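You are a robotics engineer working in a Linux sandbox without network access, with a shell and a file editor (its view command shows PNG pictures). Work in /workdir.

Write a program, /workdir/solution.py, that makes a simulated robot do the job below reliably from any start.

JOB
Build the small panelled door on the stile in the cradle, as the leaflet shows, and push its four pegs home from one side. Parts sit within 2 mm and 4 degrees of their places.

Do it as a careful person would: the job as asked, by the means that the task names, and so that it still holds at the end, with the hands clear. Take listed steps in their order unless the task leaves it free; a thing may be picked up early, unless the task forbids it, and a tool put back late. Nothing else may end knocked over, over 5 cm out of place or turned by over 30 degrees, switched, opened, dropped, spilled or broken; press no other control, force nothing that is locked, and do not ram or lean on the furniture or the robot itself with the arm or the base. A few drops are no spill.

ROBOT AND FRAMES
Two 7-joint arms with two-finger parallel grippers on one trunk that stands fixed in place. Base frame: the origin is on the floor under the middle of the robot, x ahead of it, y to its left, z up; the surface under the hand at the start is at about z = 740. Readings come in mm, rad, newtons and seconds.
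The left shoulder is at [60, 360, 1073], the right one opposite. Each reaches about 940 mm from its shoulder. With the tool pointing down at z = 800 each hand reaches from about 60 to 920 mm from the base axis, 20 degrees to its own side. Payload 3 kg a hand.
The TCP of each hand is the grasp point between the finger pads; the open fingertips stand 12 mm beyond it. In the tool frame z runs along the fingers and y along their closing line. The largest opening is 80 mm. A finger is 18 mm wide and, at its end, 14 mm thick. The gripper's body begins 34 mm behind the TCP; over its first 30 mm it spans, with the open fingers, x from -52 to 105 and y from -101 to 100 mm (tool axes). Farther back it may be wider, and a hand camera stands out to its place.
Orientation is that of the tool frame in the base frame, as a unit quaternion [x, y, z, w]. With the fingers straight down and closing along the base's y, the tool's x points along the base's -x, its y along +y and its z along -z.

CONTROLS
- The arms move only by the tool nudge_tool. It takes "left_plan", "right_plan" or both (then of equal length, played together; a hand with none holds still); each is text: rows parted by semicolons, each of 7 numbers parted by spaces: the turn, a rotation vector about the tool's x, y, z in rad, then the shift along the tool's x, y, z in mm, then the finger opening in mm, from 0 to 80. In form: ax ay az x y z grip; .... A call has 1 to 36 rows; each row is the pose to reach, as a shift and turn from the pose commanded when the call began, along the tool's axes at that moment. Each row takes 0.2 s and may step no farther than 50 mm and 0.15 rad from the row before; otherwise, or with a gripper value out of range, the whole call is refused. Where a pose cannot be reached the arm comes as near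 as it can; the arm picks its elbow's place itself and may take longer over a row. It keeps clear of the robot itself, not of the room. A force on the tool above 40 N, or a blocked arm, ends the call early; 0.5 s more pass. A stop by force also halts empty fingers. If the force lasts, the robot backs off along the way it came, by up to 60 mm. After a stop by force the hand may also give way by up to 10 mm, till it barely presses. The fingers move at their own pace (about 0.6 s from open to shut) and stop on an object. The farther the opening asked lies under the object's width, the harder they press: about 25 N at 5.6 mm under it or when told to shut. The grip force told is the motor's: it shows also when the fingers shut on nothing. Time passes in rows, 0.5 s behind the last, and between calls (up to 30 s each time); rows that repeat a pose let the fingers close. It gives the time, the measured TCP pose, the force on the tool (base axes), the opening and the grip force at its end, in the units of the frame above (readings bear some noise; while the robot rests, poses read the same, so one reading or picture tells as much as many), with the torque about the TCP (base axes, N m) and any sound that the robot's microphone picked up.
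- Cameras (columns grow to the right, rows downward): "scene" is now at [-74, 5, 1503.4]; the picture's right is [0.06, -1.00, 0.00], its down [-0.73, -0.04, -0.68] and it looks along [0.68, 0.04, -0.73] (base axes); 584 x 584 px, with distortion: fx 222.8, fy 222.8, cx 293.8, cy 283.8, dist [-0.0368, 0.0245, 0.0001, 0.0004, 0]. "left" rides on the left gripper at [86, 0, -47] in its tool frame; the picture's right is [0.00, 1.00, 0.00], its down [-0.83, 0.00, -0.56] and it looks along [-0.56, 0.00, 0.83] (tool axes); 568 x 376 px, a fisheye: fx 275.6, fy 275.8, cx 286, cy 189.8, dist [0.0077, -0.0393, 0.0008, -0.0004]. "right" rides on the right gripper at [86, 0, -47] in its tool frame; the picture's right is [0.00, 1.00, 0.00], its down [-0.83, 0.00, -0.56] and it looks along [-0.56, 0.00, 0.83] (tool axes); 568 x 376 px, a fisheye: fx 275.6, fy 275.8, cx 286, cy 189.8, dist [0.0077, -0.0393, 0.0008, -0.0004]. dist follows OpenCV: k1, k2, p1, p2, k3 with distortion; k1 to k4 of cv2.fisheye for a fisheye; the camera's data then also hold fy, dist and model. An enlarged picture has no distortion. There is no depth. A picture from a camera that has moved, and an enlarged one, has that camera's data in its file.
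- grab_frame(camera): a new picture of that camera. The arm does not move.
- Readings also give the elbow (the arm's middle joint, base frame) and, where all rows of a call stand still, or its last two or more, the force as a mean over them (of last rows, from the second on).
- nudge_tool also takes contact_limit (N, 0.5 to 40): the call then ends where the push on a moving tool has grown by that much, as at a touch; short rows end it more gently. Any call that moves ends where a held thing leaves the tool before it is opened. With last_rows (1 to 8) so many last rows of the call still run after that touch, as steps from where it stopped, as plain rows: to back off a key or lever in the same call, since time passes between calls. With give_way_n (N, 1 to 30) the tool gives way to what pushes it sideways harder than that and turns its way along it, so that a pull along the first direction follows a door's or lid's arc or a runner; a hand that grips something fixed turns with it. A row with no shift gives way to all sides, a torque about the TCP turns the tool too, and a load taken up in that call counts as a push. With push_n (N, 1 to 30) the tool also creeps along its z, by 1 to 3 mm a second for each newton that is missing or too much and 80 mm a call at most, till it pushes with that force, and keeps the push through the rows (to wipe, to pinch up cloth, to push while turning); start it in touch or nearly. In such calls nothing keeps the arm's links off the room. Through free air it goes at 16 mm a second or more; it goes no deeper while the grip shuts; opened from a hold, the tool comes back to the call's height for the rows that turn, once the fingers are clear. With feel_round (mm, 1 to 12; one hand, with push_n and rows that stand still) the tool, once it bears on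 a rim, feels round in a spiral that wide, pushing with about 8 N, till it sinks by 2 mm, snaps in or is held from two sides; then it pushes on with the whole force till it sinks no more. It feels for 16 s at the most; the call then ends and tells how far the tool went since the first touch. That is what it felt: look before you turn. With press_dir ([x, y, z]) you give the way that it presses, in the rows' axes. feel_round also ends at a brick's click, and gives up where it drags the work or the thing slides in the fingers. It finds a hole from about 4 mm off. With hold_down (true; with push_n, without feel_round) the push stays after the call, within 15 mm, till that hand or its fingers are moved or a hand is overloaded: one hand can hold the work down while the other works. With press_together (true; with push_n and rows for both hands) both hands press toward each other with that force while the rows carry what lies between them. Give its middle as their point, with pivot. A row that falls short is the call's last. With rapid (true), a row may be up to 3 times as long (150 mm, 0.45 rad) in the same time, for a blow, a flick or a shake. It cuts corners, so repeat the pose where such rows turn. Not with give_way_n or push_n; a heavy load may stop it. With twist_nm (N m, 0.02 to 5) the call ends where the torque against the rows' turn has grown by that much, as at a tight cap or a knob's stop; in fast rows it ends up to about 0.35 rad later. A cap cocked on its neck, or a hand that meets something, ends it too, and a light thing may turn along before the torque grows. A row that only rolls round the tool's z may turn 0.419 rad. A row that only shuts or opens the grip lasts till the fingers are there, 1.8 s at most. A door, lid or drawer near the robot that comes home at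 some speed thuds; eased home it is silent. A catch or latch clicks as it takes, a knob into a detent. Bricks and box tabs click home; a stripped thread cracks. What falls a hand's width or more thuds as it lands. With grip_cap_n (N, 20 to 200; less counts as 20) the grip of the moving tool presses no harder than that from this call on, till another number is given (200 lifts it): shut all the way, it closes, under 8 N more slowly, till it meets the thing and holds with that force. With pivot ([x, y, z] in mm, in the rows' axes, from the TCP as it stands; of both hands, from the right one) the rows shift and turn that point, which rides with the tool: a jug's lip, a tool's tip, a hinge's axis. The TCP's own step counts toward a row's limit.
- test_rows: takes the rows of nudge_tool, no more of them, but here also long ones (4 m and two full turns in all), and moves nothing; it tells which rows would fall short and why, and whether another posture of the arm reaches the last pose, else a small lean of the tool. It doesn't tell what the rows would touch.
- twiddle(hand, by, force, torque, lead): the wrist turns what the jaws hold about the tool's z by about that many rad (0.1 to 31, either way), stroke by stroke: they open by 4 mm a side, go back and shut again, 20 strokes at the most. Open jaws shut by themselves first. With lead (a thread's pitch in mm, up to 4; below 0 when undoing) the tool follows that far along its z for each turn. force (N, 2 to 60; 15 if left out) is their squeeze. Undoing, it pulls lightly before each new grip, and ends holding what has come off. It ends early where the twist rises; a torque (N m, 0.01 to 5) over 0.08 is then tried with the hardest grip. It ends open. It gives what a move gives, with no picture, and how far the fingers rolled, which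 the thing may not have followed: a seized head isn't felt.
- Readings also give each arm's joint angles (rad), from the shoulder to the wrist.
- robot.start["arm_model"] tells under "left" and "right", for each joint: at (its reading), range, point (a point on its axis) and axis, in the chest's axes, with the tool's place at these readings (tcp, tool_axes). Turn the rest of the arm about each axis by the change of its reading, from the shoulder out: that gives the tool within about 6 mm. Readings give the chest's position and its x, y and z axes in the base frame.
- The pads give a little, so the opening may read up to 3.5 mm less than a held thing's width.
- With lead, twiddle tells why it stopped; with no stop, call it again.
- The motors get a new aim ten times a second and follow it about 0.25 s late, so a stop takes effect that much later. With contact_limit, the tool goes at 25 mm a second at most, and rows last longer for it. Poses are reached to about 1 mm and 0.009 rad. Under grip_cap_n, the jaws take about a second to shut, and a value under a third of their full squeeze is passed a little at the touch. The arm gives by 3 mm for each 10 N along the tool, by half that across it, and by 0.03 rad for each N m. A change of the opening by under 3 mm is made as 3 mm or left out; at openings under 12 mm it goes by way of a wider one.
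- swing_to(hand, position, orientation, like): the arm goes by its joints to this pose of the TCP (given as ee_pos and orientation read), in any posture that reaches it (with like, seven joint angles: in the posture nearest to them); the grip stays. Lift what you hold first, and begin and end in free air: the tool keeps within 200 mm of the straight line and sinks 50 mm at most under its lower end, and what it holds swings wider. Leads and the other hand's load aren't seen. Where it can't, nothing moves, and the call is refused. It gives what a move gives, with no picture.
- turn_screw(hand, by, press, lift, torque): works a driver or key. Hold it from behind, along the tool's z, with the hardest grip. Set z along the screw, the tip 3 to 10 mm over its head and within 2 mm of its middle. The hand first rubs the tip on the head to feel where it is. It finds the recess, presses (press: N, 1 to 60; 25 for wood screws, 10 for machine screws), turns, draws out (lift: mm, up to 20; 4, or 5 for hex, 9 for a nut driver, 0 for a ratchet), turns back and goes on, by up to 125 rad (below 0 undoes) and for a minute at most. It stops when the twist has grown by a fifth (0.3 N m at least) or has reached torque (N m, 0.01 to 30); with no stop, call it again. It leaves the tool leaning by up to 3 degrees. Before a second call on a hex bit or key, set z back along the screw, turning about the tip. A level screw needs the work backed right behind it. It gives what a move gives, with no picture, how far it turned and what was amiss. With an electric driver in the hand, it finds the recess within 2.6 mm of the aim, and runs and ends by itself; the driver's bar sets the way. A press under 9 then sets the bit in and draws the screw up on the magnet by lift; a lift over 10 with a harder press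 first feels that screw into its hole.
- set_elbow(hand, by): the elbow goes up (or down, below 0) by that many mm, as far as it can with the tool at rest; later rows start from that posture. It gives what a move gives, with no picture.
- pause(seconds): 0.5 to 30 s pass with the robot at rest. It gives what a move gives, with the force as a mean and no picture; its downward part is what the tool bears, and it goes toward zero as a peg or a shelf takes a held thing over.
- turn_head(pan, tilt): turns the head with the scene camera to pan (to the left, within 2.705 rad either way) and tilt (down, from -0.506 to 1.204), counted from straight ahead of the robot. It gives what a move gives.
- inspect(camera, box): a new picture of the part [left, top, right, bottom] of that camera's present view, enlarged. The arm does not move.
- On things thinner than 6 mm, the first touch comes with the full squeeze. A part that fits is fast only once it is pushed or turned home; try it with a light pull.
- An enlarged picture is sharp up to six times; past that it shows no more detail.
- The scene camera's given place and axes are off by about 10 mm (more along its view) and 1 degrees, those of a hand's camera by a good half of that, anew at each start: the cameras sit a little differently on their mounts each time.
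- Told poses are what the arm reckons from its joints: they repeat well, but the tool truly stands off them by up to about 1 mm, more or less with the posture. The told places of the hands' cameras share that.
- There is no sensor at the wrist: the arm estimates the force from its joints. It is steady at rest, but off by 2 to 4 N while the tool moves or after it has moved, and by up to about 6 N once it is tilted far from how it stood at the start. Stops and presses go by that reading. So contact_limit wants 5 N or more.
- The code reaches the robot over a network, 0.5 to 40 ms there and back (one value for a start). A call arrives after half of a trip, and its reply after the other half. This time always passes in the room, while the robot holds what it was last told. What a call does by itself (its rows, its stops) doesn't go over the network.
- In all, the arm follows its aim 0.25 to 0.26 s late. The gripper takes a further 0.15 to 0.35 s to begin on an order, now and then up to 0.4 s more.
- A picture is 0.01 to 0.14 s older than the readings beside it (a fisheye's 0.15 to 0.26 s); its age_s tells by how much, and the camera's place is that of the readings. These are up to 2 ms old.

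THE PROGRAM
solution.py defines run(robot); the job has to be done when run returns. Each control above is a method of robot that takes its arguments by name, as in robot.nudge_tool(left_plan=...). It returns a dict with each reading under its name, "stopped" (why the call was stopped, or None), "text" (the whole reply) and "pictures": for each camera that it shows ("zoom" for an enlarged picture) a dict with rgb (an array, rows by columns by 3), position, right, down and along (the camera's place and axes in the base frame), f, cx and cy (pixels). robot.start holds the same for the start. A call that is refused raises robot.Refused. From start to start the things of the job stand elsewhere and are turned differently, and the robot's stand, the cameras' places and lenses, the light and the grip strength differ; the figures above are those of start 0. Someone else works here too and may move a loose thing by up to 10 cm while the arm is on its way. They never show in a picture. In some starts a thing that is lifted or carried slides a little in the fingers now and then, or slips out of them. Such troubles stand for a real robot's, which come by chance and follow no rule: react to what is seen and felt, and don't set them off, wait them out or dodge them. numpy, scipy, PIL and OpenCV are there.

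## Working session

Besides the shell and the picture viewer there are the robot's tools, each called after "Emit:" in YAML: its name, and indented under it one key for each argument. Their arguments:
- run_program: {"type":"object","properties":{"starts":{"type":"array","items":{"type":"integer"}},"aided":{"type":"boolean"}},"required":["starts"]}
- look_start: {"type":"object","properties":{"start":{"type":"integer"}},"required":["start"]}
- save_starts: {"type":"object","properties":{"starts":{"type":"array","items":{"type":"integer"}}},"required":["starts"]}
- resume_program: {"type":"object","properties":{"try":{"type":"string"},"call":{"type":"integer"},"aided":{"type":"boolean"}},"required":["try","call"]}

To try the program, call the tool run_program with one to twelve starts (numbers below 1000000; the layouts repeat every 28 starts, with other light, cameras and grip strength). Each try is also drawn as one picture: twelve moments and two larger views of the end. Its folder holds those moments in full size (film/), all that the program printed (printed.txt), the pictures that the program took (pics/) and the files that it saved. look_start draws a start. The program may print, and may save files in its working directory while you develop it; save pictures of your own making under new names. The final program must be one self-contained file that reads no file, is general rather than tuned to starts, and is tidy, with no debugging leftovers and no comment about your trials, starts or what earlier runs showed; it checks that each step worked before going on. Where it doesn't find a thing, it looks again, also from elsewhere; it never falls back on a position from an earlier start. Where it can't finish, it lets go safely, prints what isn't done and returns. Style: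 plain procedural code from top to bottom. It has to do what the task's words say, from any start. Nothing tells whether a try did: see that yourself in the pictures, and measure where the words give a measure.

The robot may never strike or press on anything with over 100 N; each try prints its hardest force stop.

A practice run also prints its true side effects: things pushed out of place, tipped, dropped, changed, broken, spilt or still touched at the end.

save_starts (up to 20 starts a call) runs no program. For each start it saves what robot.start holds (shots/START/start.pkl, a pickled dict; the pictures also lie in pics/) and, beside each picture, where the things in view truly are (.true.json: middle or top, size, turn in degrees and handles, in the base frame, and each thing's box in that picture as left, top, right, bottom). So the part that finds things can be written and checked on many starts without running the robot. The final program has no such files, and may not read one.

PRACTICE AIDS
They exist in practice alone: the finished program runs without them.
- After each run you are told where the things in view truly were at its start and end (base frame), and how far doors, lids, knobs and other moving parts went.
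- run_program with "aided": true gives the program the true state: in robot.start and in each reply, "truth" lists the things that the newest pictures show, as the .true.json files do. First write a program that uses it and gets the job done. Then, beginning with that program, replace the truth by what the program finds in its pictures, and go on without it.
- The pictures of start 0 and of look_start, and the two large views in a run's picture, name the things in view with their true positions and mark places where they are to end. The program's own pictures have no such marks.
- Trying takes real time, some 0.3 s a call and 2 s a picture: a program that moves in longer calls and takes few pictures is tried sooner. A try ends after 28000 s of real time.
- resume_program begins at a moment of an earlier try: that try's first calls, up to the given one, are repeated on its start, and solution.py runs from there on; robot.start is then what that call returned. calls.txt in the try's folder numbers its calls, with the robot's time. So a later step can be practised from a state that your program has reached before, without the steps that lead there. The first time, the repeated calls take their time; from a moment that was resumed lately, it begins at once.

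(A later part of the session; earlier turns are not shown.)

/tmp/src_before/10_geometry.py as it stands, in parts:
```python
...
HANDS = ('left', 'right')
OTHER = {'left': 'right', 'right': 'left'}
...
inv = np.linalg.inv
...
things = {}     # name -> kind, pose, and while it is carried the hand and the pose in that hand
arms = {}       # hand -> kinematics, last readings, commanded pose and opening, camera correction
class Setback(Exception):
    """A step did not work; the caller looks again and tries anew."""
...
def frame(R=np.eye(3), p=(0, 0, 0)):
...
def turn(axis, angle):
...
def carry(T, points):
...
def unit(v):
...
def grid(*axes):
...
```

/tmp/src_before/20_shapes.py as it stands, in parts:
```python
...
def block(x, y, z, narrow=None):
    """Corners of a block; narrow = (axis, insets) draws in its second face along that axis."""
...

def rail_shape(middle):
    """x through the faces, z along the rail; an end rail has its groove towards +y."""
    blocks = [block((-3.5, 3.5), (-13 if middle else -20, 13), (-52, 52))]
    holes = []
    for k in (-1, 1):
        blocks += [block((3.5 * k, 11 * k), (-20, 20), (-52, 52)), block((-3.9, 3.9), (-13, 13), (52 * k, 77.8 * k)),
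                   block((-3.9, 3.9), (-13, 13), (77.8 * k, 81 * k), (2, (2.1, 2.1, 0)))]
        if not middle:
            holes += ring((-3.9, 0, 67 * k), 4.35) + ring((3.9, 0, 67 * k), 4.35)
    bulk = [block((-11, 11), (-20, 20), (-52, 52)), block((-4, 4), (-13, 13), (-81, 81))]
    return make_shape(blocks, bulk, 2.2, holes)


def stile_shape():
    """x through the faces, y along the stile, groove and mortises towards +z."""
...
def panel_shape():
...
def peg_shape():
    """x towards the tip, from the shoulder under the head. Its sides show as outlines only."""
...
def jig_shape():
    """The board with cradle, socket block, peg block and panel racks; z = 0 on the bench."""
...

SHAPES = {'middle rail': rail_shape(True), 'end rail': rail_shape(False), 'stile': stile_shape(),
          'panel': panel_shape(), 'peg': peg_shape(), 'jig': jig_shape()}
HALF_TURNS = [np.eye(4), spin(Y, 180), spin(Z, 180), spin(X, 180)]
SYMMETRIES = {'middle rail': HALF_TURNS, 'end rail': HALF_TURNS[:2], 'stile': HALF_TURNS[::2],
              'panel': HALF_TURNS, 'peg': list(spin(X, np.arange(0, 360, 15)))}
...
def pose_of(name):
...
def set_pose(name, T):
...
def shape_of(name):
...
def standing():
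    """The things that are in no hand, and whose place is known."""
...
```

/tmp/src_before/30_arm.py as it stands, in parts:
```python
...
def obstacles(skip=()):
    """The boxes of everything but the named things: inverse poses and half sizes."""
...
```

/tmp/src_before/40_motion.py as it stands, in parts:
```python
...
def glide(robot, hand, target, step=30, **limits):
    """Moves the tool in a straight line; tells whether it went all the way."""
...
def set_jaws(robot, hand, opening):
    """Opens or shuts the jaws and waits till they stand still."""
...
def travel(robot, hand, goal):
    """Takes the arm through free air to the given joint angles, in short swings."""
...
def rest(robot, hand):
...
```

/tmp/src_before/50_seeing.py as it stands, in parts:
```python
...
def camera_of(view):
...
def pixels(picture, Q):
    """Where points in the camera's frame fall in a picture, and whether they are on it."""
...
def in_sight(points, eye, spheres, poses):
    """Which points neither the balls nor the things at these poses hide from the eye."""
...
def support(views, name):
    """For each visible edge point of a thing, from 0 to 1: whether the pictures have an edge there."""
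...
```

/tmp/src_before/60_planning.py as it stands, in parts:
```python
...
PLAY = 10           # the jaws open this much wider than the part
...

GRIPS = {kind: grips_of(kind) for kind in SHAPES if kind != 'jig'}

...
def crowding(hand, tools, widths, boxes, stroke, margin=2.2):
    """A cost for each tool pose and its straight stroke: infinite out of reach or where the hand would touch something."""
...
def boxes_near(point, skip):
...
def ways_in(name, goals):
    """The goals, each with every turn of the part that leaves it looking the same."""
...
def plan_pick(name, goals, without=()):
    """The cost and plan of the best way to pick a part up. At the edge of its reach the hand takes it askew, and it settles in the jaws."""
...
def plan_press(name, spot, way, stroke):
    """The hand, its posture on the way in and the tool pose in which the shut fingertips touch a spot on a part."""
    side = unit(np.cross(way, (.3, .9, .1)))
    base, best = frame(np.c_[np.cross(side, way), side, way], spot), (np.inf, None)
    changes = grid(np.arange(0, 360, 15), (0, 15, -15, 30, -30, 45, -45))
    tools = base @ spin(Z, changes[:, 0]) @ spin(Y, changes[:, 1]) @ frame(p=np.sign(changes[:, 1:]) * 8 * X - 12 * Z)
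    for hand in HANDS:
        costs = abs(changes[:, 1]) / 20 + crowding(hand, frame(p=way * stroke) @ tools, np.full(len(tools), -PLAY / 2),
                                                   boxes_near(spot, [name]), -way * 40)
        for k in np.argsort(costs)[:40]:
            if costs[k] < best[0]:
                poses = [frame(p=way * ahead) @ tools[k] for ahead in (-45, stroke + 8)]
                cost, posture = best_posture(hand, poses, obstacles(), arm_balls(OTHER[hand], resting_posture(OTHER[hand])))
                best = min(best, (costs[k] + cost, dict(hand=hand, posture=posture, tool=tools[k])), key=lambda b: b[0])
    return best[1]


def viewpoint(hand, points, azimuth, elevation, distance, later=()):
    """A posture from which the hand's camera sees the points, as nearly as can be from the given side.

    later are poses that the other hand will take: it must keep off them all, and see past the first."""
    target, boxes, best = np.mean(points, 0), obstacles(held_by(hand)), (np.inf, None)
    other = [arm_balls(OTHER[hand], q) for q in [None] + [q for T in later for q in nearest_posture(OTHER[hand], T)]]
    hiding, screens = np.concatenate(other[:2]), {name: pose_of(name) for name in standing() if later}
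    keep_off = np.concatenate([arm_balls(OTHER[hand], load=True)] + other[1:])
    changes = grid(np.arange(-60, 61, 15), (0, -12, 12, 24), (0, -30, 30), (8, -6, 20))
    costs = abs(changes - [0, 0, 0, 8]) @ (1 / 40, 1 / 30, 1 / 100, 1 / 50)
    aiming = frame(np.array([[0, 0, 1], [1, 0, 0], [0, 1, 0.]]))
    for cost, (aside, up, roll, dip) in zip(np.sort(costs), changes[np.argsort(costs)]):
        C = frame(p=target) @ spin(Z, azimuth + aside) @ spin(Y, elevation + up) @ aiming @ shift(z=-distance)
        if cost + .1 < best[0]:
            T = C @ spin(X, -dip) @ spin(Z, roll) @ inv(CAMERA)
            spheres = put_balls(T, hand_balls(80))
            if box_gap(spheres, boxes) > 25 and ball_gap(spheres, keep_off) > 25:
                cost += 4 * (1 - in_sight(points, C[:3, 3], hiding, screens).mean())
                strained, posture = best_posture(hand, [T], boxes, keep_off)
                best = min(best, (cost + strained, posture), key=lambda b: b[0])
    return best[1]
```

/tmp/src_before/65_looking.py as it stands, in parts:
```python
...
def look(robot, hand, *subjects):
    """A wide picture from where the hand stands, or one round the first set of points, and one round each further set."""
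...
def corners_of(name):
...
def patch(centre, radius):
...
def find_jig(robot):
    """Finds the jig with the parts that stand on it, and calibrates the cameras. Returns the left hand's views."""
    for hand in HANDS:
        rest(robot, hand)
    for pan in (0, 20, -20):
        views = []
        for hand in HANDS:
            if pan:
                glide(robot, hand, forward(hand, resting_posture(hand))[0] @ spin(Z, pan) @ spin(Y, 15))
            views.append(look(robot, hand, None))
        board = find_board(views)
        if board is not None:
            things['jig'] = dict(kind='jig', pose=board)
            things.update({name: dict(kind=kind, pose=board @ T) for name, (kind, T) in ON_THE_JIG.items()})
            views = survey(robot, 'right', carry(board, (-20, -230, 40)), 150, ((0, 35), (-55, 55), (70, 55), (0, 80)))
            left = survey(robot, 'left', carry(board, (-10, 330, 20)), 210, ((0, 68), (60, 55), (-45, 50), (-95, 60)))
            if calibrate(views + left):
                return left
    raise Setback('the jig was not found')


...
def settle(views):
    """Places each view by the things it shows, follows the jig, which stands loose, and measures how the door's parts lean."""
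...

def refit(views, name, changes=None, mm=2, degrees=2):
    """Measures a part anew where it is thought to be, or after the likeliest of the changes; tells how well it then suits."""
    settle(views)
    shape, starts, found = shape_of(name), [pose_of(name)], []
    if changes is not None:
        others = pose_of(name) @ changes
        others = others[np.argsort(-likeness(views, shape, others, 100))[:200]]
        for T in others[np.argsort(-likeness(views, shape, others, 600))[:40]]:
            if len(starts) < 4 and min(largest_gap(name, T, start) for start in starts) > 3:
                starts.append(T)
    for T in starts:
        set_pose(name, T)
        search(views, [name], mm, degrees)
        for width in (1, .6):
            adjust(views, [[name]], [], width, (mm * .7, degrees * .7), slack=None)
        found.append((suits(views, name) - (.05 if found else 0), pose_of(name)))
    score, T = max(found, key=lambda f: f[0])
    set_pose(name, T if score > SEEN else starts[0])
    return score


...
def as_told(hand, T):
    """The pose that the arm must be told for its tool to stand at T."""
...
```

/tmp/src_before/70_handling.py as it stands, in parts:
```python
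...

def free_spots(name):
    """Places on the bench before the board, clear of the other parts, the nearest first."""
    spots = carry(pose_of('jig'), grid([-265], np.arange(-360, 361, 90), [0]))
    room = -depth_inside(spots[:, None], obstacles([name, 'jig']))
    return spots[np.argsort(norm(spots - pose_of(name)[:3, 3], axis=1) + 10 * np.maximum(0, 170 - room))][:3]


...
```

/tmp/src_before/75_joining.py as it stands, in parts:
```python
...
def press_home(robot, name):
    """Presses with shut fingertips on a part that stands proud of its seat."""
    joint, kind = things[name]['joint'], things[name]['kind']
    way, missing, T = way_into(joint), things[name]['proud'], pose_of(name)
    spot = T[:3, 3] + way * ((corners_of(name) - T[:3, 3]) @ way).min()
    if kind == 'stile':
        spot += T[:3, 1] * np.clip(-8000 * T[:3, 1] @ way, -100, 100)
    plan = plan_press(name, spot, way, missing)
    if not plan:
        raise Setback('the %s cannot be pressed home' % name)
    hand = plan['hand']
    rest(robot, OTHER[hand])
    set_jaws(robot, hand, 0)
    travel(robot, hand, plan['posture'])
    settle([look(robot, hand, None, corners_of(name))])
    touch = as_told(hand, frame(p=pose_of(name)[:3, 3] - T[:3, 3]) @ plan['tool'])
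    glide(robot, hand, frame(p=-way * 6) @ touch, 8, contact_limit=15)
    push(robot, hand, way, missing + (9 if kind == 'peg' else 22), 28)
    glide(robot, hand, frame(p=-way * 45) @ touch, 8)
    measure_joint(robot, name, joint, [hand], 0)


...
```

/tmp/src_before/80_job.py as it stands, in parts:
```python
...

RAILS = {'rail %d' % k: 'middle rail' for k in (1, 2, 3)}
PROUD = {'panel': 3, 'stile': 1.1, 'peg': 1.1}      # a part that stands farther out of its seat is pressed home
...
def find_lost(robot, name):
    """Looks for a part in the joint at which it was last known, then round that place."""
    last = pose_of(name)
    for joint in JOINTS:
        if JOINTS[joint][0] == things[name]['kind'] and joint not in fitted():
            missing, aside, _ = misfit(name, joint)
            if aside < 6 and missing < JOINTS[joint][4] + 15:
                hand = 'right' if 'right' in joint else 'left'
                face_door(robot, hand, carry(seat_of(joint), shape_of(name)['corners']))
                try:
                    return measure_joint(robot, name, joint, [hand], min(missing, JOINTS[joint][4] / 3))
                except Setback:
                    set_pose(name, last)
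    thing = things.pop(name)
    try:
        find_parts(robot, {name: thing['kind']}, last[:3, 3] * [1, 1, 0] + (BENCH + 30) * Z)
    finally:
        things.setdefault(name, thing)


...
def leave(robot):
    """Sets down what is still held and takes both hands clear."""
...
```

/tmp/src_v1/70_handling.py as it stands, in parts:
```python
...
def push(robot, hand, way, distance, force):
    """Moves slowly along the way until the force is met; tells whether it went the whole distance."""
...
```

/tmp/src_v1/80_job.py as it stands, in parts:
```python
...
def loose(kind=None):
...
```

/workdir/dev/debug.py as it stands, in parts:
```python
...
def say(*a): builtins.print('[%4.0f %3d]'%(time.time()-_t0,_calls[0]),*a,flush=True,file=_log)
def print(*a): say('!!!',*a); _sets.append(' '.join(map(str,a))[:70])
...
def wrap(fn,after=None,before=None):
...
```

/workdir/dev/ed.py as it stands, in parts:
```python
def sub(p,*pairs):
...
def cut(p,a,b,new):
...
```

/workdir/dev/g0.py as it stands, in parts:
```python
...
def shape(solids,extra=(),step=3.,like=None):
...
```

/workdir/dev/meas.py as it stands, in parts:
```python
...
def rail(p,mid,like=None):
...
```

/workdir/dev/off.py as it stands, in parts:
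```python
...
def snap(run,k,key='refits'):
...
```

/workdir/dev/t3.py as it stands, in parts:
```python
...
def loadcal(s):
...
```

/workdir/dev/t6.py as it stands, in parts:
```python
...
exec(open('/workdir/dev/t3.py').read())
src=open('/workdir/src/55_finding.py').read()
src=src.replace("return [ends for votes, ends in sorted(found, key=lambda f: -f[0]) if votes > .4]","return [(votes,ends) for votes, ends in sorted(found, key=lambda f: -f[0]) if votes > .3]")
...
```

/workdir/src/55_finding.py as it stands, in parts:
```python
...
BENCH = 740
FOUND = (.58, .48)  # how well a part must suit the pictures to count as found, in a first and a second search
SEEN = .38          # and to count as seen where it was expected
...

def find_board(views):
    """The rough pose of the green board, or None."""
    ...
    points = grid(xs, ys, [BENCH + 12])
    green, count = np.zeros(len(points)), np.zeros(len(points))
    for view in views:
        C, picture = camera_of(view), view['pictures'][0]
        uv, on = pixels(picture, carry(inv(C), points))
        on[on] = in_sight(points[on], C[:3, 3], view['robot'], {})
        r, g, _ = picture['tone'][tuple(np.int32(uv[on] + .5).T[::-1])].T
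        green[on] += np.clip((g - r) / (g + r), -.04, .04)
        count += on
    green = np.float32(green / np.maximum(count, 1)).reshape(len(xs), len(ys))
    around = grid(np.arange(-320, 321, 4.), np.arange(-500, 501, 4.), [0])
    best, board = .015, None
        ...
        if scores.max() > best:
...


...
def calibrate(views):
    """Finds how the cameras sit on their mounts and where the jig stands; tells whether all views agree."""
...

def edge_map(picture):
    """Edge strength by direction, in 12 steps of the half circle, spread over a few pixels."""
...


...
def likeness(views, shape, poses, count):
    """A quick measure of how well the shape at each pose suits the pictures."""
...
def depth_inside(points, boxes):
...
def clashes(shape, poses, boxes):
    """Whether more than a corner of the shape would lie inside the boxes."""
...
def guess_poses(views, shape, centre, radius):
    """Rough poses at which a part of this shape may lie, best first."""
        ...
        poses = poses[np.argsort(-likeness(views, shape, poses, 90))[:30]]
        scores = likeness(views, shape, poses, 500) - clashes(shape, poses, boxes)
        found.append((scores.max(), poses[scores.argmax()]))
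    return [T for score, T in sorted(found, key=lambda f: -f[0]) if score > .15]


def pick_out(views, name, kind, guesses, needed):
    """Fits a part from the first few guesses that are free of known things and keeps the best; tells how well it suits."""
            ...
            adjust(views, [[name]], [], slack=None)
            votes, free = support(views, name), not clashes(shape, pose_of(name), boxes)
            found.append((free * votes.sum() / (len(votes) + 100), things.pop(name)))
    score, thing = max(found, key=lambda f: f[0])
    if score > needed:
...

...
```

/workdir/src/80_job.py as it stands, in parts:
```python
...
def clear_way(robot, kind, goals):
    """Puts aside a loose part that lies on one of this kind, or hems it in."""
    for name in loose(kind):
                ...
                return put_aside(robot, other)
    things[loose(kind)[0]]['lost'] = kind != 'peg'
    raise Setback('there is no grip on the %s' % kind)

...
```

```bash
cd /workdir && cat > /tmp/e4.py <<'EOF'
exec(open('/workdir/dev/ed.py').read())
sub('20_shapes.py',
'''def rail_shape(middle):
    """x through the faces, z along the rail; an end rail has its groove towards +y."""
    blocks = [block((-3.5, 3.5), (-13 if middle else -20, 13), (-52, 52))]
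''','''def rail_shape(core, drilled=False):
    """x through the faces, z along the rail. core is the span of y that the grooves leave."""
    blocks = [block((-3.5, 3.5), core, (-52, 52))]
''',
"        if not middle:\n","        if drilled:\n",
"""SHAPES = {'middle rail': rail_shape(True), 'end rail': rail_shape(False), 'stile': stile_shape(),
          'panel': panel_shape(), 'peg': peg_shape(), 'jig': jig_shape()}""",
"""SHAPES = {'rail': rail_shape((-20, 20)), 'middle rail': rail_shape((-13, 13)), 'end rail': rail_shape((-20, 13), True),
          'stile': stile_shape(), 'panel': panel_shape(), 'peg': peg_shape(), 'jig': jig_shape()}""")
sub('60_planning.py',"for kind in SHAPES if kind != 'jig'}","for kind in SYMMETRIES}")
sub('80_job.py',"RAILS = {'rail %d' % k: 'middle rail' for k in (1, 2, 3)}","RAILS = {'rail %d' % k: 'rail' for k in (1, 2, 3)}",
"{name: thing['kind']}","{name: RAILS.get(name, thing['kind'])}")
sub('55_finding.py',
'''def find_board(views):''','''def tints(view, points, screens):
    """How green and how warm the view shows each point, and whether it shows it past the robot and the screens."""
    C, picture = camera_of(view), view['pictures'][0]
    uv, on = pixels(picture, carry(inv(C), points))
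    on[on] = in_sight(points[on], C[:3, 3], view['robot'], {name: pose_of(name) for name in screens})
    r, g, b = picture['tone'][tuple(np.int32(uv * on[:, None] + .5).T[::-1])].T
    return on * (g - r) / (g + r), on * (r - b) / (r + b), on


def find_board(views):''',
'''    green, count = np.zeros(len(points)), np.zeros(len(points))
    for view in views:
        C, picture = camera_of(view), view['pictures'][0]
        uv, on = pixels(picture, carry(inv(C), points))
        on[on] = in_sight(points[on], C[:3, 3], view['robot'], {})
        r, g, _ = picture['tone'][tuple(np.int32(uv[on] + .5).T[::-1])].T
        green[on] += np.clip((g - r) / (g + r), -.04, .04)
        count += on
    green = np.float32(green / np.maximum(count, 1)).reshape(len(xs), len(ys))
''','''    green, _, shown = np.swapaxes([tints(view, points, ()) for view in views], 0, 1)
    green = np.float32(np.clip(green, -.04, .04).sum(0) / np.maximum(shown.sum(0), 1)).reshape(len(xs), len(ys))
''',
'''def edge_map(picture):''','''def learn_board_colour(views):
    """Notes for each camera how warm a colour must be to count as wood."""
    points = carry(pose_of('jig'), grid(range(-160, 161, 20), range(-420, 421, 20), [12.5]))
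    for hand in HANDS:
        _, warm, shown = np.swapaxes([tints(view, points, standing()) for view in views if view['hand'] == hand], 0, 1)
        arms[hand]['wood'] = np.median(warm[shown > 0]) + .055


def wooden(views, shape, poses):
    """From 0 to 1 for each pose: how surely the pictures show wood where the shape's body would be."""
    middle, half = shape['boxes'][0]
    points = carry(poses, middle + half * grid(*[(-.7, 0, .7)] * 3)).reshape(-1, 3)
    _, warm, shown = np.swapaxes([tints(view, points, standing()) for view in views], 0, 1)
    wood = warm > [[arms[view['hand']]['wood']] for view in views]
    wood, shown = (marks.reshape(len(views), len(poses), -1).mean((0, 2)) for marks in (wood, shown))
    return np.minimum(1, 1.25 * wood / (shown + .08))


def edge_map(picture):''',
"        scores = likeness(views, shape, poses, 500) - clashes(shape, poses, boxes)\n",
"        scores = likeness(views, shape, poses, 500) * wooden(views, shape, poses) - clashes(shape, poses, boxes)\n",
'''            votes, free = support(views, name), not clashes(shape, pose_of(name), boxes)
            found.append((free * votes.sum() / (len(votes) + 100), things.pop(name)))
''','''            votes, thing = support(views, name), things.pop(name)
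            likely = wooden(views, shape, thing['pose'][None])[0] * (not clashes(shape, thing['pose'], boxes))
            found.append((likely * votes.sum() / (len(votes) + 100), thing))
''')
sub('65_looking.py',"""            if calibrate(views + left):
""","""            if calibrate(views + left):
                learn_board_colour(views + left)
""")
EOF
python3 /tmp/e4.py; cat > dev/t13.py <<'EOF'
# offline: all scores of the search, on saved data (numbers) or on finds of runs (run:k)
__name__='x'; exec(open('/workdir/dev/t3.py').read())
for a in sys.argv[1:]:
    if ':' in a:
        run,k=a.split(':'); r,views=snap(run,int(k),'finds'); c=r['centre']
        for h in HANDS: arms[h].setdefault('wood',.09)
    else:
        truth,J,views=loadcal(int(a)); learn_board_colour(views); views=views[2:6]; c=carry(J,(-10,330,20))
    t=time.time(); g=guess_poses(views,SHAPES['rail'],c,330); out=[]
    for n in list(RAILS)+['rail 4']:
        if n not in things:
            s=pick_out(views,n,'rail',g,.45); out.append('%.2f %s'%(s,np.int32(np.rint(pose_of(n)[:3,3])) if n in things else ''))
            if n not in things: break
    print(a,len(g),'%.0fs'%(time.time()-t),' | '.join(out),flush=True)
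EOF
export OMP_NUM_THREADS=1; (python3 dev/t13.py 0 1 2 3 4 5 6 7 8 9 10 > /tmp/o1 2>&1 & python3 dev/t13.py 11 12 13 036_start14:0 036_start16:0 036_start16:4 036_start16:11 036_start14:9 034_start9:8 034_start9:9 036_start14:3 > /tmp/o2 2>&1; wait); cat /tmp/o1 /tmp/o2
```

```text
0 28 38s 0.78 [743 409 764] | 0.73 [744 291 806] | 0.75 [717 248 796] | 0.32 
1 42 38s 0.79 [714 361 796] | 0.77 [801 447 764] | 0.77 [806 330 763] | 0.30 
2 34 35s 0.79 [823 357 763] | 0.77 [740 420 760] | 0.76 [799 216 763] | 0.27 
3 39 36s 0.81 [831 176 763] | 0.79 [845 282 763] | 0.69 [647 413 760] | 0.25 
4 36 28s 0.69 [829 360 763] | 0.69 [804 303 763] | 0.63 [763 166 775] | 0.28 
5 38 35s 0.79 [703 406 792] | 0.78 [715 333 795] | 0.74 [789 516 762] | 0.32 
6 37 36s 0.76 [717 155 795] | 0.77 [874 110 763] | 0.75 [805 291 763] | 0.28 
7 28 34s 0.75 [759 441 794] | 0.73 [852 361 763] | 0.67 [794 429 763] | 0.30 
8 36 35s 0.81 [776 320 783] | 0.77 [836 444 762] | 0.73 [828 315 763] | 0.34 
9 42 35s 0.73 [752 423 760] | 0.71 [844 324 763] | 0.72 [793 263 763] | 0.32 
10 31 34s 0.76 [856 324 781] | 0.72 [702 360 791] | 0.64 [820 301 763] | 0.30 
11 26 36s 0.76 [729 219 795] | 0.76 [859 248 763] | 0.71 [769 393 763] | 0.31 
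12 24 36s 0.77 [863 386 763] | 0.77 [808 214 764] | 0.76 [838 323 764] | 0.23 
13 39 35s 0.78 [814 453 763] | 0.68 [776 293 782] | 0.76 [856 370 762] | 0.28 
036_start14:0 30 34s 0.71 [815 297 781] | 0.68 [730 209 837] | 0.68 [779 281 764] | 0.31 
036_start16:0 34 32s 0.78 [853 245 764] | 0.73 [730 260 837] | 0.75 [783 427 764] | 0.32 
036_start16:4 38 24s 0.44 
036_start16:11 39 27s 0.48 [769  18 825] | 0.36 
036_start14:9 40 33s 0.64 [730 209 836] | 0.40 
034_start9:8 4 20s 0.22 
034_start9:9 0 15s 0.00 
036_start14:3 23 33s 0.48 [734 212 833] | 0.42 
```

```bash
cd /workdir && cat > /tmp/e5.py <<'EOF'
exec(open('/workdir/dev/ed.py').read())
sub('55_finding.py',"FOUND = (.58, .48)","FOUND = (.58, .52)")
sub('60_planning.py',
'''    """The hand, its posture on the way in and the tool pose in which the shut fingertips touch a spot on a part."""
''','''    """The hand, its posture on the way in and the tool pose in which the shut fingertips touch a spot, and then make a stroke."""
''',
'''        costs = abs(changes[:, 1]) / 20 + crowding(hand, frame(p=way * stroke) @ tools, np.full(len(tools), -PLAY / 2),
                                                   boxes_near(spot, [name]), -way * 40)
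''','''        costs = abs(changes[:, 1]) / 20 + np.maximum(*(crowding(hand, tools, np.full(len(tools), -PLAY / 2), boxes_near(spot, [name]), leg)
                                                       for leg in (-way * 40, stroke)))
''',
"poses = [frame(p=way * ahead) @ tools[k] for ahead in (-45, stroke + 8)]","poses = [frame(p=leg) @ tools[k] for leg in (-way * 45, way * 8, stroke + way * 8)]",
'''def viewpoint(''','''def plan_drag(name, goals):
    """The shortest level stroke that draws a part to where it can be gripped, or None."""
    T, boxes = pose_of(name), obstacles([name])
    skin, best = carry(T, shape_of(name)['skin']) + 2 * Z, (np.inf, None)
    for distance in (25, 45, 75, 110):
        for stroke in turn(Z, np.radians(np.arange(0, 360, 30))) @ X * distance:
            if depth_inside((skin + np.linspace(.2, 1, 9)[:, None, None] * stroke).reshape(-1, 3), boxes) < 1:
                set_pose(name, frame(p=stroke) @ T)
                best = min(best, (plan_pick(name, ways_in(name, goals))[0], stroke), key=lambda b: b[0])
                set_pose(name, T)
        if np.isfinite(best[0]):
            return best[1]


def viewpoint(''')
sub('70_handling.py','''def free_spots(name):''','''def put_fingertips(robot, name, spot, way, stroke):
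    """Brings shut fingertips to just before a spot on a part. Returns the hand and the pose in which they touch it."""
    plan, before = plan_press(name, spot, way, stroke), pose_of(name)
    if not plan:
        raise Setback('the fingertips cannot get at the %s' % name)
    hand = plan['hand']
    rest(robot, OTHER[hand])
    set_jaws(robot, hand, 0)
    travel(robot, hand, plan['posture'])
    view = look(robot, hand, None, corners_of(name))
    if things[name].get('joint'):
        settle([view])
    elif refit([view], name) < SEEN:
        things[name]['lost'] = True
        raise Setback('the %s is not where it was' % name)
    touch = as_told(hand, frame(p=(pose_of(name) - before)[:3, 3]) @ plan['tool'])
    glide(robot, hand, frame(p=-way * 6) @ touch, 8, contact_limit=15)
    return hand, touch


def drag(robot, name, stroke):
    """Presses lightly on top of a part and draws it along."""
    T = pose_of(name)
    top = T[:3, 3] + Z * min(shape_of(name)['boxes'][0, 1] / (abs(T[2, :3]) + 1e-9))
    hand, touch = put_fingertips(robot, name, top, -Z, stroke)
    for leg in (-2.5 * Z, stroke - 2.5 * Z, stroke + 45 * Z):
        glide(robot, hand, frame(p=leg) @ touch, 2.5)
    things[name]['lost'] = refit([look(robot, hand, None, patch(top + stroke / 2, 110))], name, skids(name, stroke)) < SEEN


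def free_spots(name):''')
sub('65_looking.py','''def refit(''','''def skids(name, stroke):
    """Poses to which a part that lies may have been drawn by a stroke, as changes in its own frame."""
    steps, T = grid(np.linspace(0, 1.1, 30), np.arange(-8, 9, 2), np.arange(-24, 25, 2)), pose_of(name)
    middles = T[:3, 3] + steps[:, :1] * stroke + steps[:, 1:2] * unit(np.cross(Z, stroke))
    return inv(T) @ frame(turn(Z, np.radians(steps[:, 2])) @ T[:3, :3], middles)


def refit(''')
cut('75_joining.py',"    plan = plan_press(name, spot, way, missing)","    push(robot, hand, way, missing + (9",
"    hand, touch = put_fingertips(robot, name, spot, way, way * missing)\n")
sub('80_job.py','''    """Puts aside a loose part that lies on one of this kind, or hems it in."""''',
'''    """Puts aside a loose part that lies on one of this kind or hems it in, or else draws that one into the open."""''',
'''    things[loose(kind)[0]]['lost'] = kind != 'peg'
''','''        stroke = None if kind == 'peg' else plan_drag(name, goals)
        if stroke is not None:
            return drag(robot, name, stroke)
    things[loose(kind)[0]]['lost'] = kind != 'peg'
''')
EOF
python3 /tmp/e5.py; cat >> dev/debug.py <<'EOF'
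wrap('drag',None,lambda robot,name,stroke: say('drag',name,stroke))
EOF
./build.sh; sed -n '/^def press_home/,/^def face_door/p' src/75_joining.py
```

```text
def press_home(robot, name):
    """Presses with shut fingertips on a part that stands proud of its seat."""
    joint, kind = things[name]['joint'], things[name]['kind']
    way, missing, T = way_into(joint), things[name]['proud'], pose_of(name)
    spot = T[:3, 3] + way * ((corners_of(name) - T[:3, 3]) @ way).min()
    if kind == 'stile':
        spot += T[:3, 1] * np.clip(-8000 * T[:3, 1] @ way, -100, 100)
    hand, touch = put_fingertips(robot, name, spot, way, way * missing)
    push(robot, hand, way, missing + (9 if kind == 'peg' else 22), 28)
    glide(robot, hand, frame(p=-way * 45) @ touch, 8)
    measure_joint(robot, name, joint, [hand], 0)


def face_door(robot, hand, points):
```

Emit:
run_program:
  starts: [14,22,25]

```text
start 14: the program ran to its end; ended at 857 s after 762 calls; force stops 1, the hardest at 40 N; side effects: none; picture: runs/038_start14/film.png
truly, at the start (base frame, mm): end rail middle [814.0, 297.0, 780.0], turned -44.0 degrees; end rail middle [730.0, 210.0, 836.0], turned -90.0 degrees; middle rail middle [779.0, 282.0, 763.0], turned -177.0 degrees; raised panel middle [820.0, -310.0, 812.0], turned -90.0 degrees; raised panel middle [895.0, -310.0, 812.0], turned -90.0 degrees; grooved stile middle [672.0, -10.0, 772.0], turned -90.0 degrees; door peg middle [723.0, -255.0, 792.0], turned -90.0 degrees; door peg middle [723.0, -295.0, 792.0], turned -90.0 degrees; door peg middle [723.0, -335.0, 792.0], turned -90.0 degrees; door peg middle [723.0, -375.0, 792.0], turned -90.0 degrees; grooved stile middle [790.0, -20.0, 796.0], turned -90.0 degrees
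truly, at the end (base frame, mm): end rail middle [791.0, -146.0, 868.0], turned 90.0 degrees; end rail middle [790.0, 106.0, 868.0], turned -89.0 degrees; middle rail middle [790.0, -20.0, 868.0], turned -90.0 degrees; raised panel middle [790.0, -83.0, 868.0], turned -90.0 degrees; raised panel middle [790.0, 42.0, 868.0], turned 90.0 degrees; grooved stile middle [791.0, -20.0, 940.0], turned 90.0 degrees; door peg middle [782.0, 106.0, 801.0], turned -88.0 degrees; door peg middle [783.0, -146.0, 801.0], turned -91.0 degrees; door peg middle [783.0, 105.0, 935.0], turned -86.0 degrees; door peg middle [783.0, -146.0, 935.0], turned -90.0 degrees; grooved stile middle [790.0, -20.0, 796.0], turned -90.0 degrees
fitted 10 proud [0.5, 0.1, 1.8, 0.5, 0.5, 0.9, 0.4, 0.0, 0.2, 0.2] ['no free way for the left arm', 'not in place: left panel'] 2

start 22: the program ran to its end; ended at 770 s after 697 calls; force stops 0; side effects: none; picture: runs/038_start22/film.png
truly, at the start (base frame, mm): end rail middle [850.0, 261.0, 763.0], turned 63.0 degrees; end rail middle [785.0, 390.0, 763.0], turned 175.0 degrees; middle rail middle [753.0, 299.0, 833.0], turned 90.0 degrees; raised panel middle [820.0, -310.0, 812.0], turned -90.0 degrees; raised panel middle [895.0, -310.0, 812.0], turned -90.0 degrees; grooved stile middle [672.0, -10.0, 772.0], turned -90.0 degrees; door peg middle [723.0, -255.0, 792.0], turned -90.0 degrees; door peg middle [723.0, -295.0, 792.0], turned -90.0 degrees; door peg middle [723.0, -335.0, 792.0], turned -90.0 degrees; door peg middle [723.0, -375.0, 792.0], turned -90.0 degrees; grooved stile middle [790.0, -20.0, 796.0], turned -90.0 degrees; door jig board middle [790.0, -20.0, 772.0], turned -90.0 degrees
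truly, at the end (base frame, mm): end rail middle [790.0, 106.0, 868.0], turned -90.0 degrees; end rail middle [790.0, -146.0, 868.0], turned 90.0 degrees; middle rail middle [790.0, -20.0, 868.0], turned -90.0 degrees; raised panel middle [790.0, -82.0, 868.0], turned -90.0 degrees; raised panel middle [790.0, 42.0, 868.0], turned 90.0 degrees; grooved stile middle [791.0, -20.0, 940.0], turned 90.0 degrees; door peg middle [782.0, -147.0, 801.0], turned -88.0 degrees; door peg middle [782.0, 106.0, 801.0], turned -88.0 degrees; door peg middle [783.0, 106.0, 935.0], turned -90.0 degrees; door peg middle [782.0, -146.0, 935.0], turned -95.0 degrees; grooved stile middle [790.0, -20.0, 796.0], turned -90.0 degrees
fitted 10 proud [0.6, 2.0, 1.3, 0.4, 0.5, 0.0, 0.2, 0.7, 0.1, 0.1] ['not in place: right panel'] 1

start 25: the program ran to its end; ended at 930 s after 812 calls; force stops 0; side effects: none; picture: runs/038_start25/film.png
truly, at the start (base frame, mm): end rail middle [769.0, 203.0, 763.0], turned -179.0 degrees; end rail middle [847.0, 218.0, 763.0], turned -1.0 degrees; middle rail middle [773.0, 305.0, 783.0], turned 89.0 degrees; raised panel middle [820.0, -360.0, 812.0], turned -90.0 degrees; raised panel middle [895.0, -360.0, 812.0], turned -90.0 degrees; grooved stile middle [672.0, -60.0, 772.0], turned -90.0 degrees; door peg middle [723.0, -305.0, 792.0], turned -90.0 degrees; door peg middle [723.0, -345.0, 792.0], turned -90.0 degrees; door peg middle [723.0, -385.0, 792.0], turned -90.0 degrees; door peg middle [723.0, -425.0, 792.0], turned -90.0 degrees; grooved stile middle [790.0, -70.0, 796.0], turned -90.0 degrees; plywood panel middle [530.0, -950.0, 812.0], turned -88.0 degrees
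truly, at the end (base frame, mm): end rail middle [790.0, 56.0, 868.0], turned -90.0 degrees; end rail middle [790.0, -196.0, 868.0], turned 90.0 degrees; middle rail middle [790.0, -69.0, 868.0], turned 90.0 degrees; raised panel middle [790.0, -132.0, 868.0], turned -90.0 degrees; raised panel middle [790.0, -7.0, 868.0], turned 90.0 degrees; grooved stile middle [790.0, -70.0, 940.0], turned 90.0 degrees; door peg middle [783.0, -196.0, 801.0], turned -90.0 degrees; door peg middle [783.0, -196.0, 935.0], turned -90.0 degrees; door peg middle [782.0, 56.0, 935.0], turned -90.0 degrees; door peg middle [782.0, 57.0, 801.0], turned -92.0 degrees; grooved stile middle [790.0, -70.0, 796.0], turned -90.0 degrees
fitted 10 proud [0.8, 0.0, 1.4, 0.4, 0.0, 0.3, 0.4, 0.1, 0.1, 0.4] ['the grooves of the rail 3 do not suit this joint', 'the door is built and pegged'] 2
```

```bash
cd /workdir; grep -v votes runs/038_start14/log.txt | cut -c1-190 | sed -n 3,42p; echo; grep -n -E "drag|aside|!!!|TEXT|panel" runs/038_start25/log.txt | cut -c1-200 | head -30; echo;  grep -h -E "SEATED.*panel|refit.*panel" runs/038_start14/log.txt runs/038_start22/log.txt | cut -c1-190
```

```text
[ 101  70]  pick_out rail 1 0.70 [814.85 296.56 780.19]
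[ 104  70]  pick_out rail 2 0.69 [730.44 209.22 836.27]
[ 107  70]  pick_out rail 3 0.68 [779.45 281.34 763.35]
[ 107  70] --- step
[ 107  70] put aside rail 1
[ 108  70] take rail 1 end rail left w 40.0 skew 0 tcp in part [  8.6   0.  -21.5] z [ 0.02  0.35 -0.94] from None
[ 122  75]  refit v1 rail 1 score 0.88 n [260] moved [ 0.1  0.  -0.  -0.  -0.   0.2] at [814.9 296.5 780.3] views [0.68] [0.5]
[ 128  79]  gap left 39.8
[ 134  83]  refit v2 rail 1 score 0.77 n [205] moved [-0.1 -0.  -0.3  0.2  0.1 -0.5] at [814.7 296.8 840.1] views [0.51] [0.4] gap 39.8
[ 144  89]  refit v3 rail 1 score 0.71 n [209] moved [-0.1  0.4 -0.3 -0.1  0.1 -0.3] at [525.4 339.2 806. ] views [0.35] [0.4] gap 39.8
[ 150  91]  push left asked 8.0 went 4.5 limit 8 False F [ 0.7 -0.4 -1.6]
[ 153  96]  refit v4 rail 1 score 0.75 n [258] moved [ 0.  -0.   0.   0.   0.1 -0.2] at [525.9 339.8 751.6] views [0.56] [0.5]
[ 153  96] --- step
[ 157  96] drag rail 3 [25.  0.  0.]
[ 160  97]  gap left 0.0
[ 164 102]  refit v5 rail 3 score 0.79 n [250] moved [ 0.3 -0.1  0.1 -0.   0.1 -0.1] at [779.4 281.4 763.1] views [0.63] [0.5]
[ 176 109]  refit v6 rail 3 score 0.74 n [274] moved [-0.2 23.3  1.  -0.6 -0.1  0.5] at [802.7 281.7 763.3] views [0.64] [0.5]
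[ 176 109] --- step
[ 176 109] take rail 3 middle rail left w 40.0 skew 0 tcp in part [-9.  0. 20.] z [ 0.01 -0.   -1.  ] from None
[ 182 116]  refit v7 rail 3 score 0.85 n [295] moved [ 0.1 -0.3 -0.2 -0.   0.3 -0.4] at [802.4 281.9 763.2] views [0.62] [1.]
[ 189 120]  gap left 39.5
[ 196 124]  refit v8 rail 3 score 0.79 n [236] moved [ 0.  -0.2 -0.   0.2 -0.2 -0.1] at [802.4 282.1 823.2] views [0.52] [0.9] gap 39.5
[ 205 130] insert rail 3 middle rail left short 0 z [1. 0. 0.]
[ 219 141]  refit v9 rail 3 score 0.75 n [238, 435] moved [-0.3  0.5 -0.3  0.1 -0.1  0.2] at [789.8 -20.2 932. ] views [0.57 0.71] [0.8 0.8] gap 39.5
[ 228 150]  refit v10 rail 3 score 0.74 n [238, 425] moved [ 0.1  0.1  0.   0.1 -0.   0.1] at [790.1 -21.  902. ] views [0.56 0.7 ] [0.9 0.6] gap 39.5
[ 237 152]  push left asked 38.1 went 34.7 limit 8 False F [0.8 1.1 2.2]
[ 246 162]  refit v11 rail 3 score 0.82 n [253, 451] moved [ 0.1 -0.  -0.   0.  -0.1 -0.4] at [790.2 -20.8 868.6] views [0.63 0.73] [0.8 0.6]
[ 246 162] SEATED rail 3 middle rail [0.22 0.32 0.5 ] jig [790.09 -20.95 740.3   -0.03]
[ 246 162] --- step
[ 249 164] take rail 1 end rail left w 40.0 skew 0 tcp in part [-9.  0. -0.] z [ 0.   -0.01 -1.  ] from None
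[ 254 172]  refit v12 rail 1 score 0.74 n [304] moved [ 0.1  0.1 -0.   0.1  0.   0.6] at [525.8 339.8 751.5] views [0.65] [0.9]
[ 258 176]  gap left 39.5
[ 263 180]  refit v13 rail 1 score 0.74 n [253] moved [ 0.3 -0.4  0.   0.2 -0.2  0.4] at [526.5 340.  811. ] views [0.58] [0.3] gap 39.5
[ 272 185] insert rail 1 right end rail left short 0 z [ 1.   -0.01 -0.  ]
[ 285 196]  refit v14 rail 1 score 0.75 n [231, 270] moved [ 0.3  0.7 -0.5 -0.1 -0.2 -0.4] at [ 790.2 -146.6  931.1] views [0.53 0.65] [1.1 0.5] gap 39.5
[ 294 205]  refit v15 rail 1 score 0.76 n [229, 288] moved [-0.2 -0.1  0.   0.2  0.   0. ] at [ 789.9 -146.7  902.4] views [0.52 0.65] [1.  0.4] gap 39.5
[ 303 207]  push left asked 37.1 went 33.9 limit 8 False F [1.8 0.9 3.6]
[ 311 217]  refit v16 rail 1 score 0.76 n [243, 349] moved [-0.  -0.2  0.  -0.   0.  -0.2] at [ 790.1 -147.1  868.5] views [0.56 0.69] [0.7 0.3]
[ 311 217] SEATED rail 1 right end rail [0.21 0.12 0.3 ] jig [790.22 -20.91 740.32  -0.02]
[ 311 217] --- step

39:[ 291 194] drag rail 3 [25.  0.  0.]
44:[ 312 208] drag rail 3 [21.65 12.5   0.  ]
57:[ 366 250] !!! the grooves of the rail 3 do not suit this joint
75:[ 465 326] take near panel panel right w 14.0 skew 0 tcp in part [  0. -22.  32.] z [-0. -0. -1.] from None
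76:[ 470 335]  refit v26 near panel score 0.77 n [363] moved [ 0.1 -0.8  0.9 -0.1 -0.1 -0. ] at [ 820.1 -360.6  812.8] views [0.67] [0.2]
78:[ 482 343]  refit v27 near panel score 0.88 n [172] moved [ 0.2  1.1 -1.1 -0.   0.  -0.1] at [ 820.3 -359.5  871.3] views [0.67] [0.1] gap 13.7
79:[ 486 345] insert near panel right panel right short 0 z [ 0. -0. -1.]
80:[ 497 356]  refit v28 near panel score 0.66 n [171, 490] moved [ 0.4 -0.3  0.7  0.2  0.1 -0.4] at [ 790.4 -134.4 1042.3] views [0.74 0.69] [0.3 0.7] gap 13.7
81:[ 507 365]  refit v29 near panel score 0.67 n [169, 491] moved [-0.4  0.1 -0.2 -0.1 -0.   0.2] at [ 790.5 -130.7 1013.9] views [0.74 0.7 ] [0.6 0.7] gap 13.7
82:[ 515 374]  refit v30 near panel score 0.67 n [168, 491] moved [ 0.3 -0.5 -0.2  0.   0.  -0.4] at [ 790.3 -132.8 1012.8] views [0.74 0.7 ] [0.5 0.6] gap 13.7
84:[ 561 388]  refit v31 near panel score 0.60 n [149, 296] moved [ 0.3  0.1  0.  -0.2 -0.4  0.3] at [ 790.4 -132.3  868.1] views [0.75 0.68] [0.4 0.7]
85:[ 561 388] SEATED near panel right panel [0.26 0.36 0.27] jig [789.83 -69.29 740.29   0.03]
87:[ 563 390] take far panel panel right w 14.0 skew 12 tcp in part [ 0. -8. 32.] z [-0. -0. -1.] from None
88:[ 567 396]  refit v32 far panel score 0.87 n [406] moved [ 0.  -0.   0.2  0.1 -0.1  0. ] at [ 895.  -359.2  812.1] views [0.69] [0.3]
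90:[ 581 406]  refit v33 far panel score 0.89 n [205] moved [ 0.2  0.4 -1.8 -0.  -0.4  0. ] at [ 904.5 -359.1  877.2] views [0.6] [0.5] gap 13.7
91:[ 589 411] take far panel panel left w 14.0 skew 0 tcp in part [  0.   -1.5 -36.6] z [ 0.02 -1.    0.02] from right
92:[ 598 418]  refit v34 far panel score 0.78 n [464] moved [-0.3 -0.5 -0.4 -0.2 -0.2  0.2] at [600.1 -20.4 931.1] views [0.67] [0.6] gap 13.7
94:[ 614 430]  refit v35 far panel score 0.86 n [186] moved [ 0.  -0.2 -0.1 -0.9  0.  -0.1] at [600.  -20.1 931.1] views [0.66] [0.7] gap 13.7
95:[ 620 434] insert far panel left panel left short 8 z [ 0.   -0.49 -0.87]
96:[ 631 445]  refit v36 far panel score 0.64 n [150, 486] moved [ 0.8 -0.4  0.6  0.7 -0.2  0.5] at [ 790.6   -6.5 1043.1] views [0.77 0.66] [0.3 0.6] gap 13.7
97:[ 640 454]  refit v37 far panel score 0.69 n [150, 482] moved [ 0.1 -0.2 -0.2  0.1  0.  -0. ] at [ 789.7   -6.6 1012.9] views [0.75 0.66] [0.3 0.8] gap 13.7
99:[ 676 468]  refit v38 far panel score 0.61 n [11, 340] moved [-0.8 -0.7  1.4  0.5 -0.7  0.3] at [789.3  -7.2 869. ] views [0.75 0.66] [0.2 0.5]
100:[ 676 468] SEATED far panel left panel [1.08 0.74 0.64] jig [789.91 -69.68 740.28   0.04]
160:[1020 773]  refit v65 far panel score 0.49 n [187] moved [-0.4  0.5  0.3 -0.4 -0.1 -0.7] at [789.7  -6.2 869.2] views [0.64] [0.9]
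161:[1020 773] SEATED far panel left panel [1.4  0.66 0.72] jig [790.16 -69.68 740.24  -0.  ]
170:[1043 798]  refit v70 near panel score 0.64 n [184] moved [ 0.7  1.5 -0.3  0.7 -0.3  0.6] at [ 791. -131.  868.] views [0.67] [0.4]
171:[1043 798] SEATED near panel right panel [0.04 1.67 0.86] jig [790.19 -69.68 740.21  -0.02]
179:[1056 812] !!! the door is built and pegged

[ 379 280]  refit v22 near panel score 0.74 n [352] moved [ 0.  -0.5  0.7  0.  -0.  -0. ] at [ 820.3 -311.7  812.7] views [0.64] [0.4]
[ 390 288]  refit v23 near panel score 0.85 n [169] moved [ 0.2  0.  -0.3  0.3  0.2 -0.3] at [ 820.3 -311.6  872.5] views [0.63] [0.3] gap 13.7
[ 406 301]  refit v24 near panel score 0.57 n [166, 493] moved [-0.3  0.6  1.  -0.3  0.1 -0.1] at [ 791.   -82.5 1042.8] views [0.76 0.58] [0.4 0.3] gap 13.7
[ 416 310]  refit v25 near panel score 0.59 n [170, 490] moved [ 0.4 -0.2 -0.   0.   0.   0. ] at [ 790.5  -85.2 1013.9] views [0.72 0.58] [0.4 0.4] gap 13.7
[ 424 319]  refit v26 near panel score 0.58 n [173, 490] moved [ 0.2 -0.   0.1  0.1 -0.  -0.1] at [ 790.6  -83.9 1012.9] views [0.73 0.57] [0.1 0.4] gap 13.7
[ 475 334]  refit v27 near panel score 0.52 n [36, 321] moved [ 0.1  0.1 -0.4 -0.4 -0.7 -0.7] at [790.9 -83.7 868.5] views [0.77 0.57] [0.4 0.2]
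[ 475 334] SEATED near panel right panel [0.45 0.23 1.09] jig [790.71 -20.82 740.35  -0.  ]
[ 481 342]  refit v28 far panel score 0.80 n [408] moved [-0.1 -0.   0.4  0.1 -0.1  0. ] at [ 895.5 -310.8  812.5] views [0.64] [0.4]
[ 494 352]  refit v29 far panel score 0.83 n [329] moved [ 0.6  0.  -2.9 -0.1 -0.7 -0. ] at [ 905.6 -311.3  876.4] views [0.55] [0.2] gap 13.7
[ 511 364]  refit v30 far panel score 0.69 n [389] moved [-0.5  0.7  0.6 -0.2  0.   0.1] at [601.2  -6.8 930.6] views [0.6] [0.5] gap 13.7
[ 526 376]  refit v31 far panel score 0.77 n [158] moved [-0.3 -0.6  0.2 -0.2 -0.2  0.1] at [600.2  -6.5 930.8] views [0.58] [0.5] gap 13.7
[ 543 391]  refit v32 far panel score 0.59 n [155, 493] moved [ 0.8 -0.7  0.6  0.5 -0.2  0.4] at [ 791.    42.2 1043.6] views [0.71 0.66] [0.6 0.4] gap 13.7
[ 551 400]  refit v33 far panel score 0.61 n [156, 495] moved [ 0.   0.3 -0.2  0.1  0.   0.2] at [ 790.    42.4 1012.8] views [0.69 0.67] [0.4 0.1] gap 13.7
[ 596 414]  refit v34 far panel score 0.50 n [0, 351] moved [-0.2 -1.2 -0.1  0.4 -0.6  0.6] at [790.   41.  868.5] views [0.68 0.65] [0.2 0.6]
[ 596 414] SEATED far panel left panel [0.57 1.06 0.91] jig [790.26 -21.01 740.35   0.02]
[ 973 722]  refit v63 far panel score 0.41 n [188] moved [-0.7 -0.2  1.3 -0.2  0.1 -0.4] at [789.6  41.9 869.7] views [0.57] [0.5]
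[ 973 722] SEATED far panel left panel [1.82 0.83 0.45] jig [790.55 -21.03 740.34  -0.03]
[ 995 747]  refit v68 near panel score 0.54 n [184] moved [ 0.5  1.  -0.2  0.3 -0.4  0.4] at [791.3 -83.1 868.2] views [0.66] [0.6]
[ 995 747] SEATED near panel right panel [0.13 0.97 0.73] jig [790.86 -21.06 740.33  -0.03]
[ 329 240]  refit v16 near panel score 0.72 n [352] moved [-0.1 -0.4  0.6  0.  -0.  -0. ] at [ 820.  -310.5  812.5] views [0.64] [0.5]
[ 340 248]  refit v17 near panel score 0.85 n [159] moved [-0.4  0.1 -0.4  0.4 -0.4 -0.1] at [ 819.6 -310.   872.2] views [0.63] [0.5] gap 13.5
[ 355 261]  refit v18 near panel score 0.63 n [152, 494] moved [ 0.5  0.3  0.4 -0.4  0.1 -0.3] at [ 791.1  -83.  1043.8] views [0.75 0.63] [0.3 0.9] gap 13.5
[ 365 270]  refit v19 near panel score 0.67 n [153, 495] moved [-0.   0.1 -0.3 -0.1 -0.   0.1] at [ 789.7  -82.8 1013.1] views [0.74 0.64] [0.5 0.8] gap 13.5
[ 405 284]  refit v20 near panel score 0.65 n [4, 341] moved [-0.8  1.2  0.2 -0.5 -1.2 -0.6] at [789.3 -81.7 869.2] views [0.75 0.63] [0.5 1. ]
[ 405 284] SEATED near panel right panel [1.02 1.26 1.35] jig [790.12 -19.56 740.46  -0.04]
[ 411 292]  refit v21 far panel score 0.81 n [406] moved [-0.1 -0.1  0.4  0.1 -0.1  0. ] at [ 894.8 -309.8  812.3] views [0.69] [0.3]
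[ 425 302]  refit v22 far panel score 0.75 n [258] moved [ 0.2  0.6 -3.2 -0.8 -0.6 -0.5] at [ 904.4 -309.3  876. ] views [0.61] [0.3] gap 13.8
[ 443 314]  refit v23 far panel score 0.76 n [462] moved [-0.5 -3.1 -3.9 -3.4  0.2  0.5] at [597.5  -1.4 931.2] views [0.66] [1.1] gap 13.8
[ 461 327]  refit v24 far panel score 0.80 n [201] moved [-0.2 -1.1 -0.6 -0.8 -0.   0.5] at [596.9  -0.9 931.5] views [0.65] [1.] gap 14.0
[ 479 343]  refit v25 far panel score 0.62 n [197, 491] moved [ 0.3 -0.9  0.1  1.  -0.1  0.6] at [ 790.7   42.8 1043. ] views [0.76 0.64] [0.8 0.8] gap 14.0
[ 489 352]  refit v26 far panel score 0.62 n [197, 498] moved [ 0.1  0.1 -0.5 -0.1  0.   0.1] at [ 790.8   43.9 1013.4] views [0.76 0.63] [0.4 0.6] gap 14.0
[ 535 366]  refit v27 far panel score 0.58 n [92, 330] moved [ 0.7 -0.5 -0.7  0.2 -0.5  0.1] at [791.4  43.  868.4] views [0.74 0.62] [0.5 1.1]
[ 535 366] SEATED far panel left panel [0.17 0.88 0.4 ] jig [790.51 -19.66 740.45  -0.02]
[ 869 658]  refit v54 far panel score 0.45 n [176] moved [-0.1  0.6  1.1 -0.4 -0.3 -0.6] at [790.   43.3 869.4] views [0.62] [1.]
[ 869 658] SEATED far panel left panel [1.26 0.44 0.72] jig [790.32 -19.85 740.44  -0.03]
[ 891 683]  refit v59 near panel score 0.58 n [184] moved [-0.7 -0.7  1.1  0.   0.5  0.1] at [789.7 -83.3 870.1] views [0.64] [0.6]
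[ 891 683] SEATED near panel right panel [2.03 1.08 0.42] jig [790.49 -19.57 740.43  -0.05]
```

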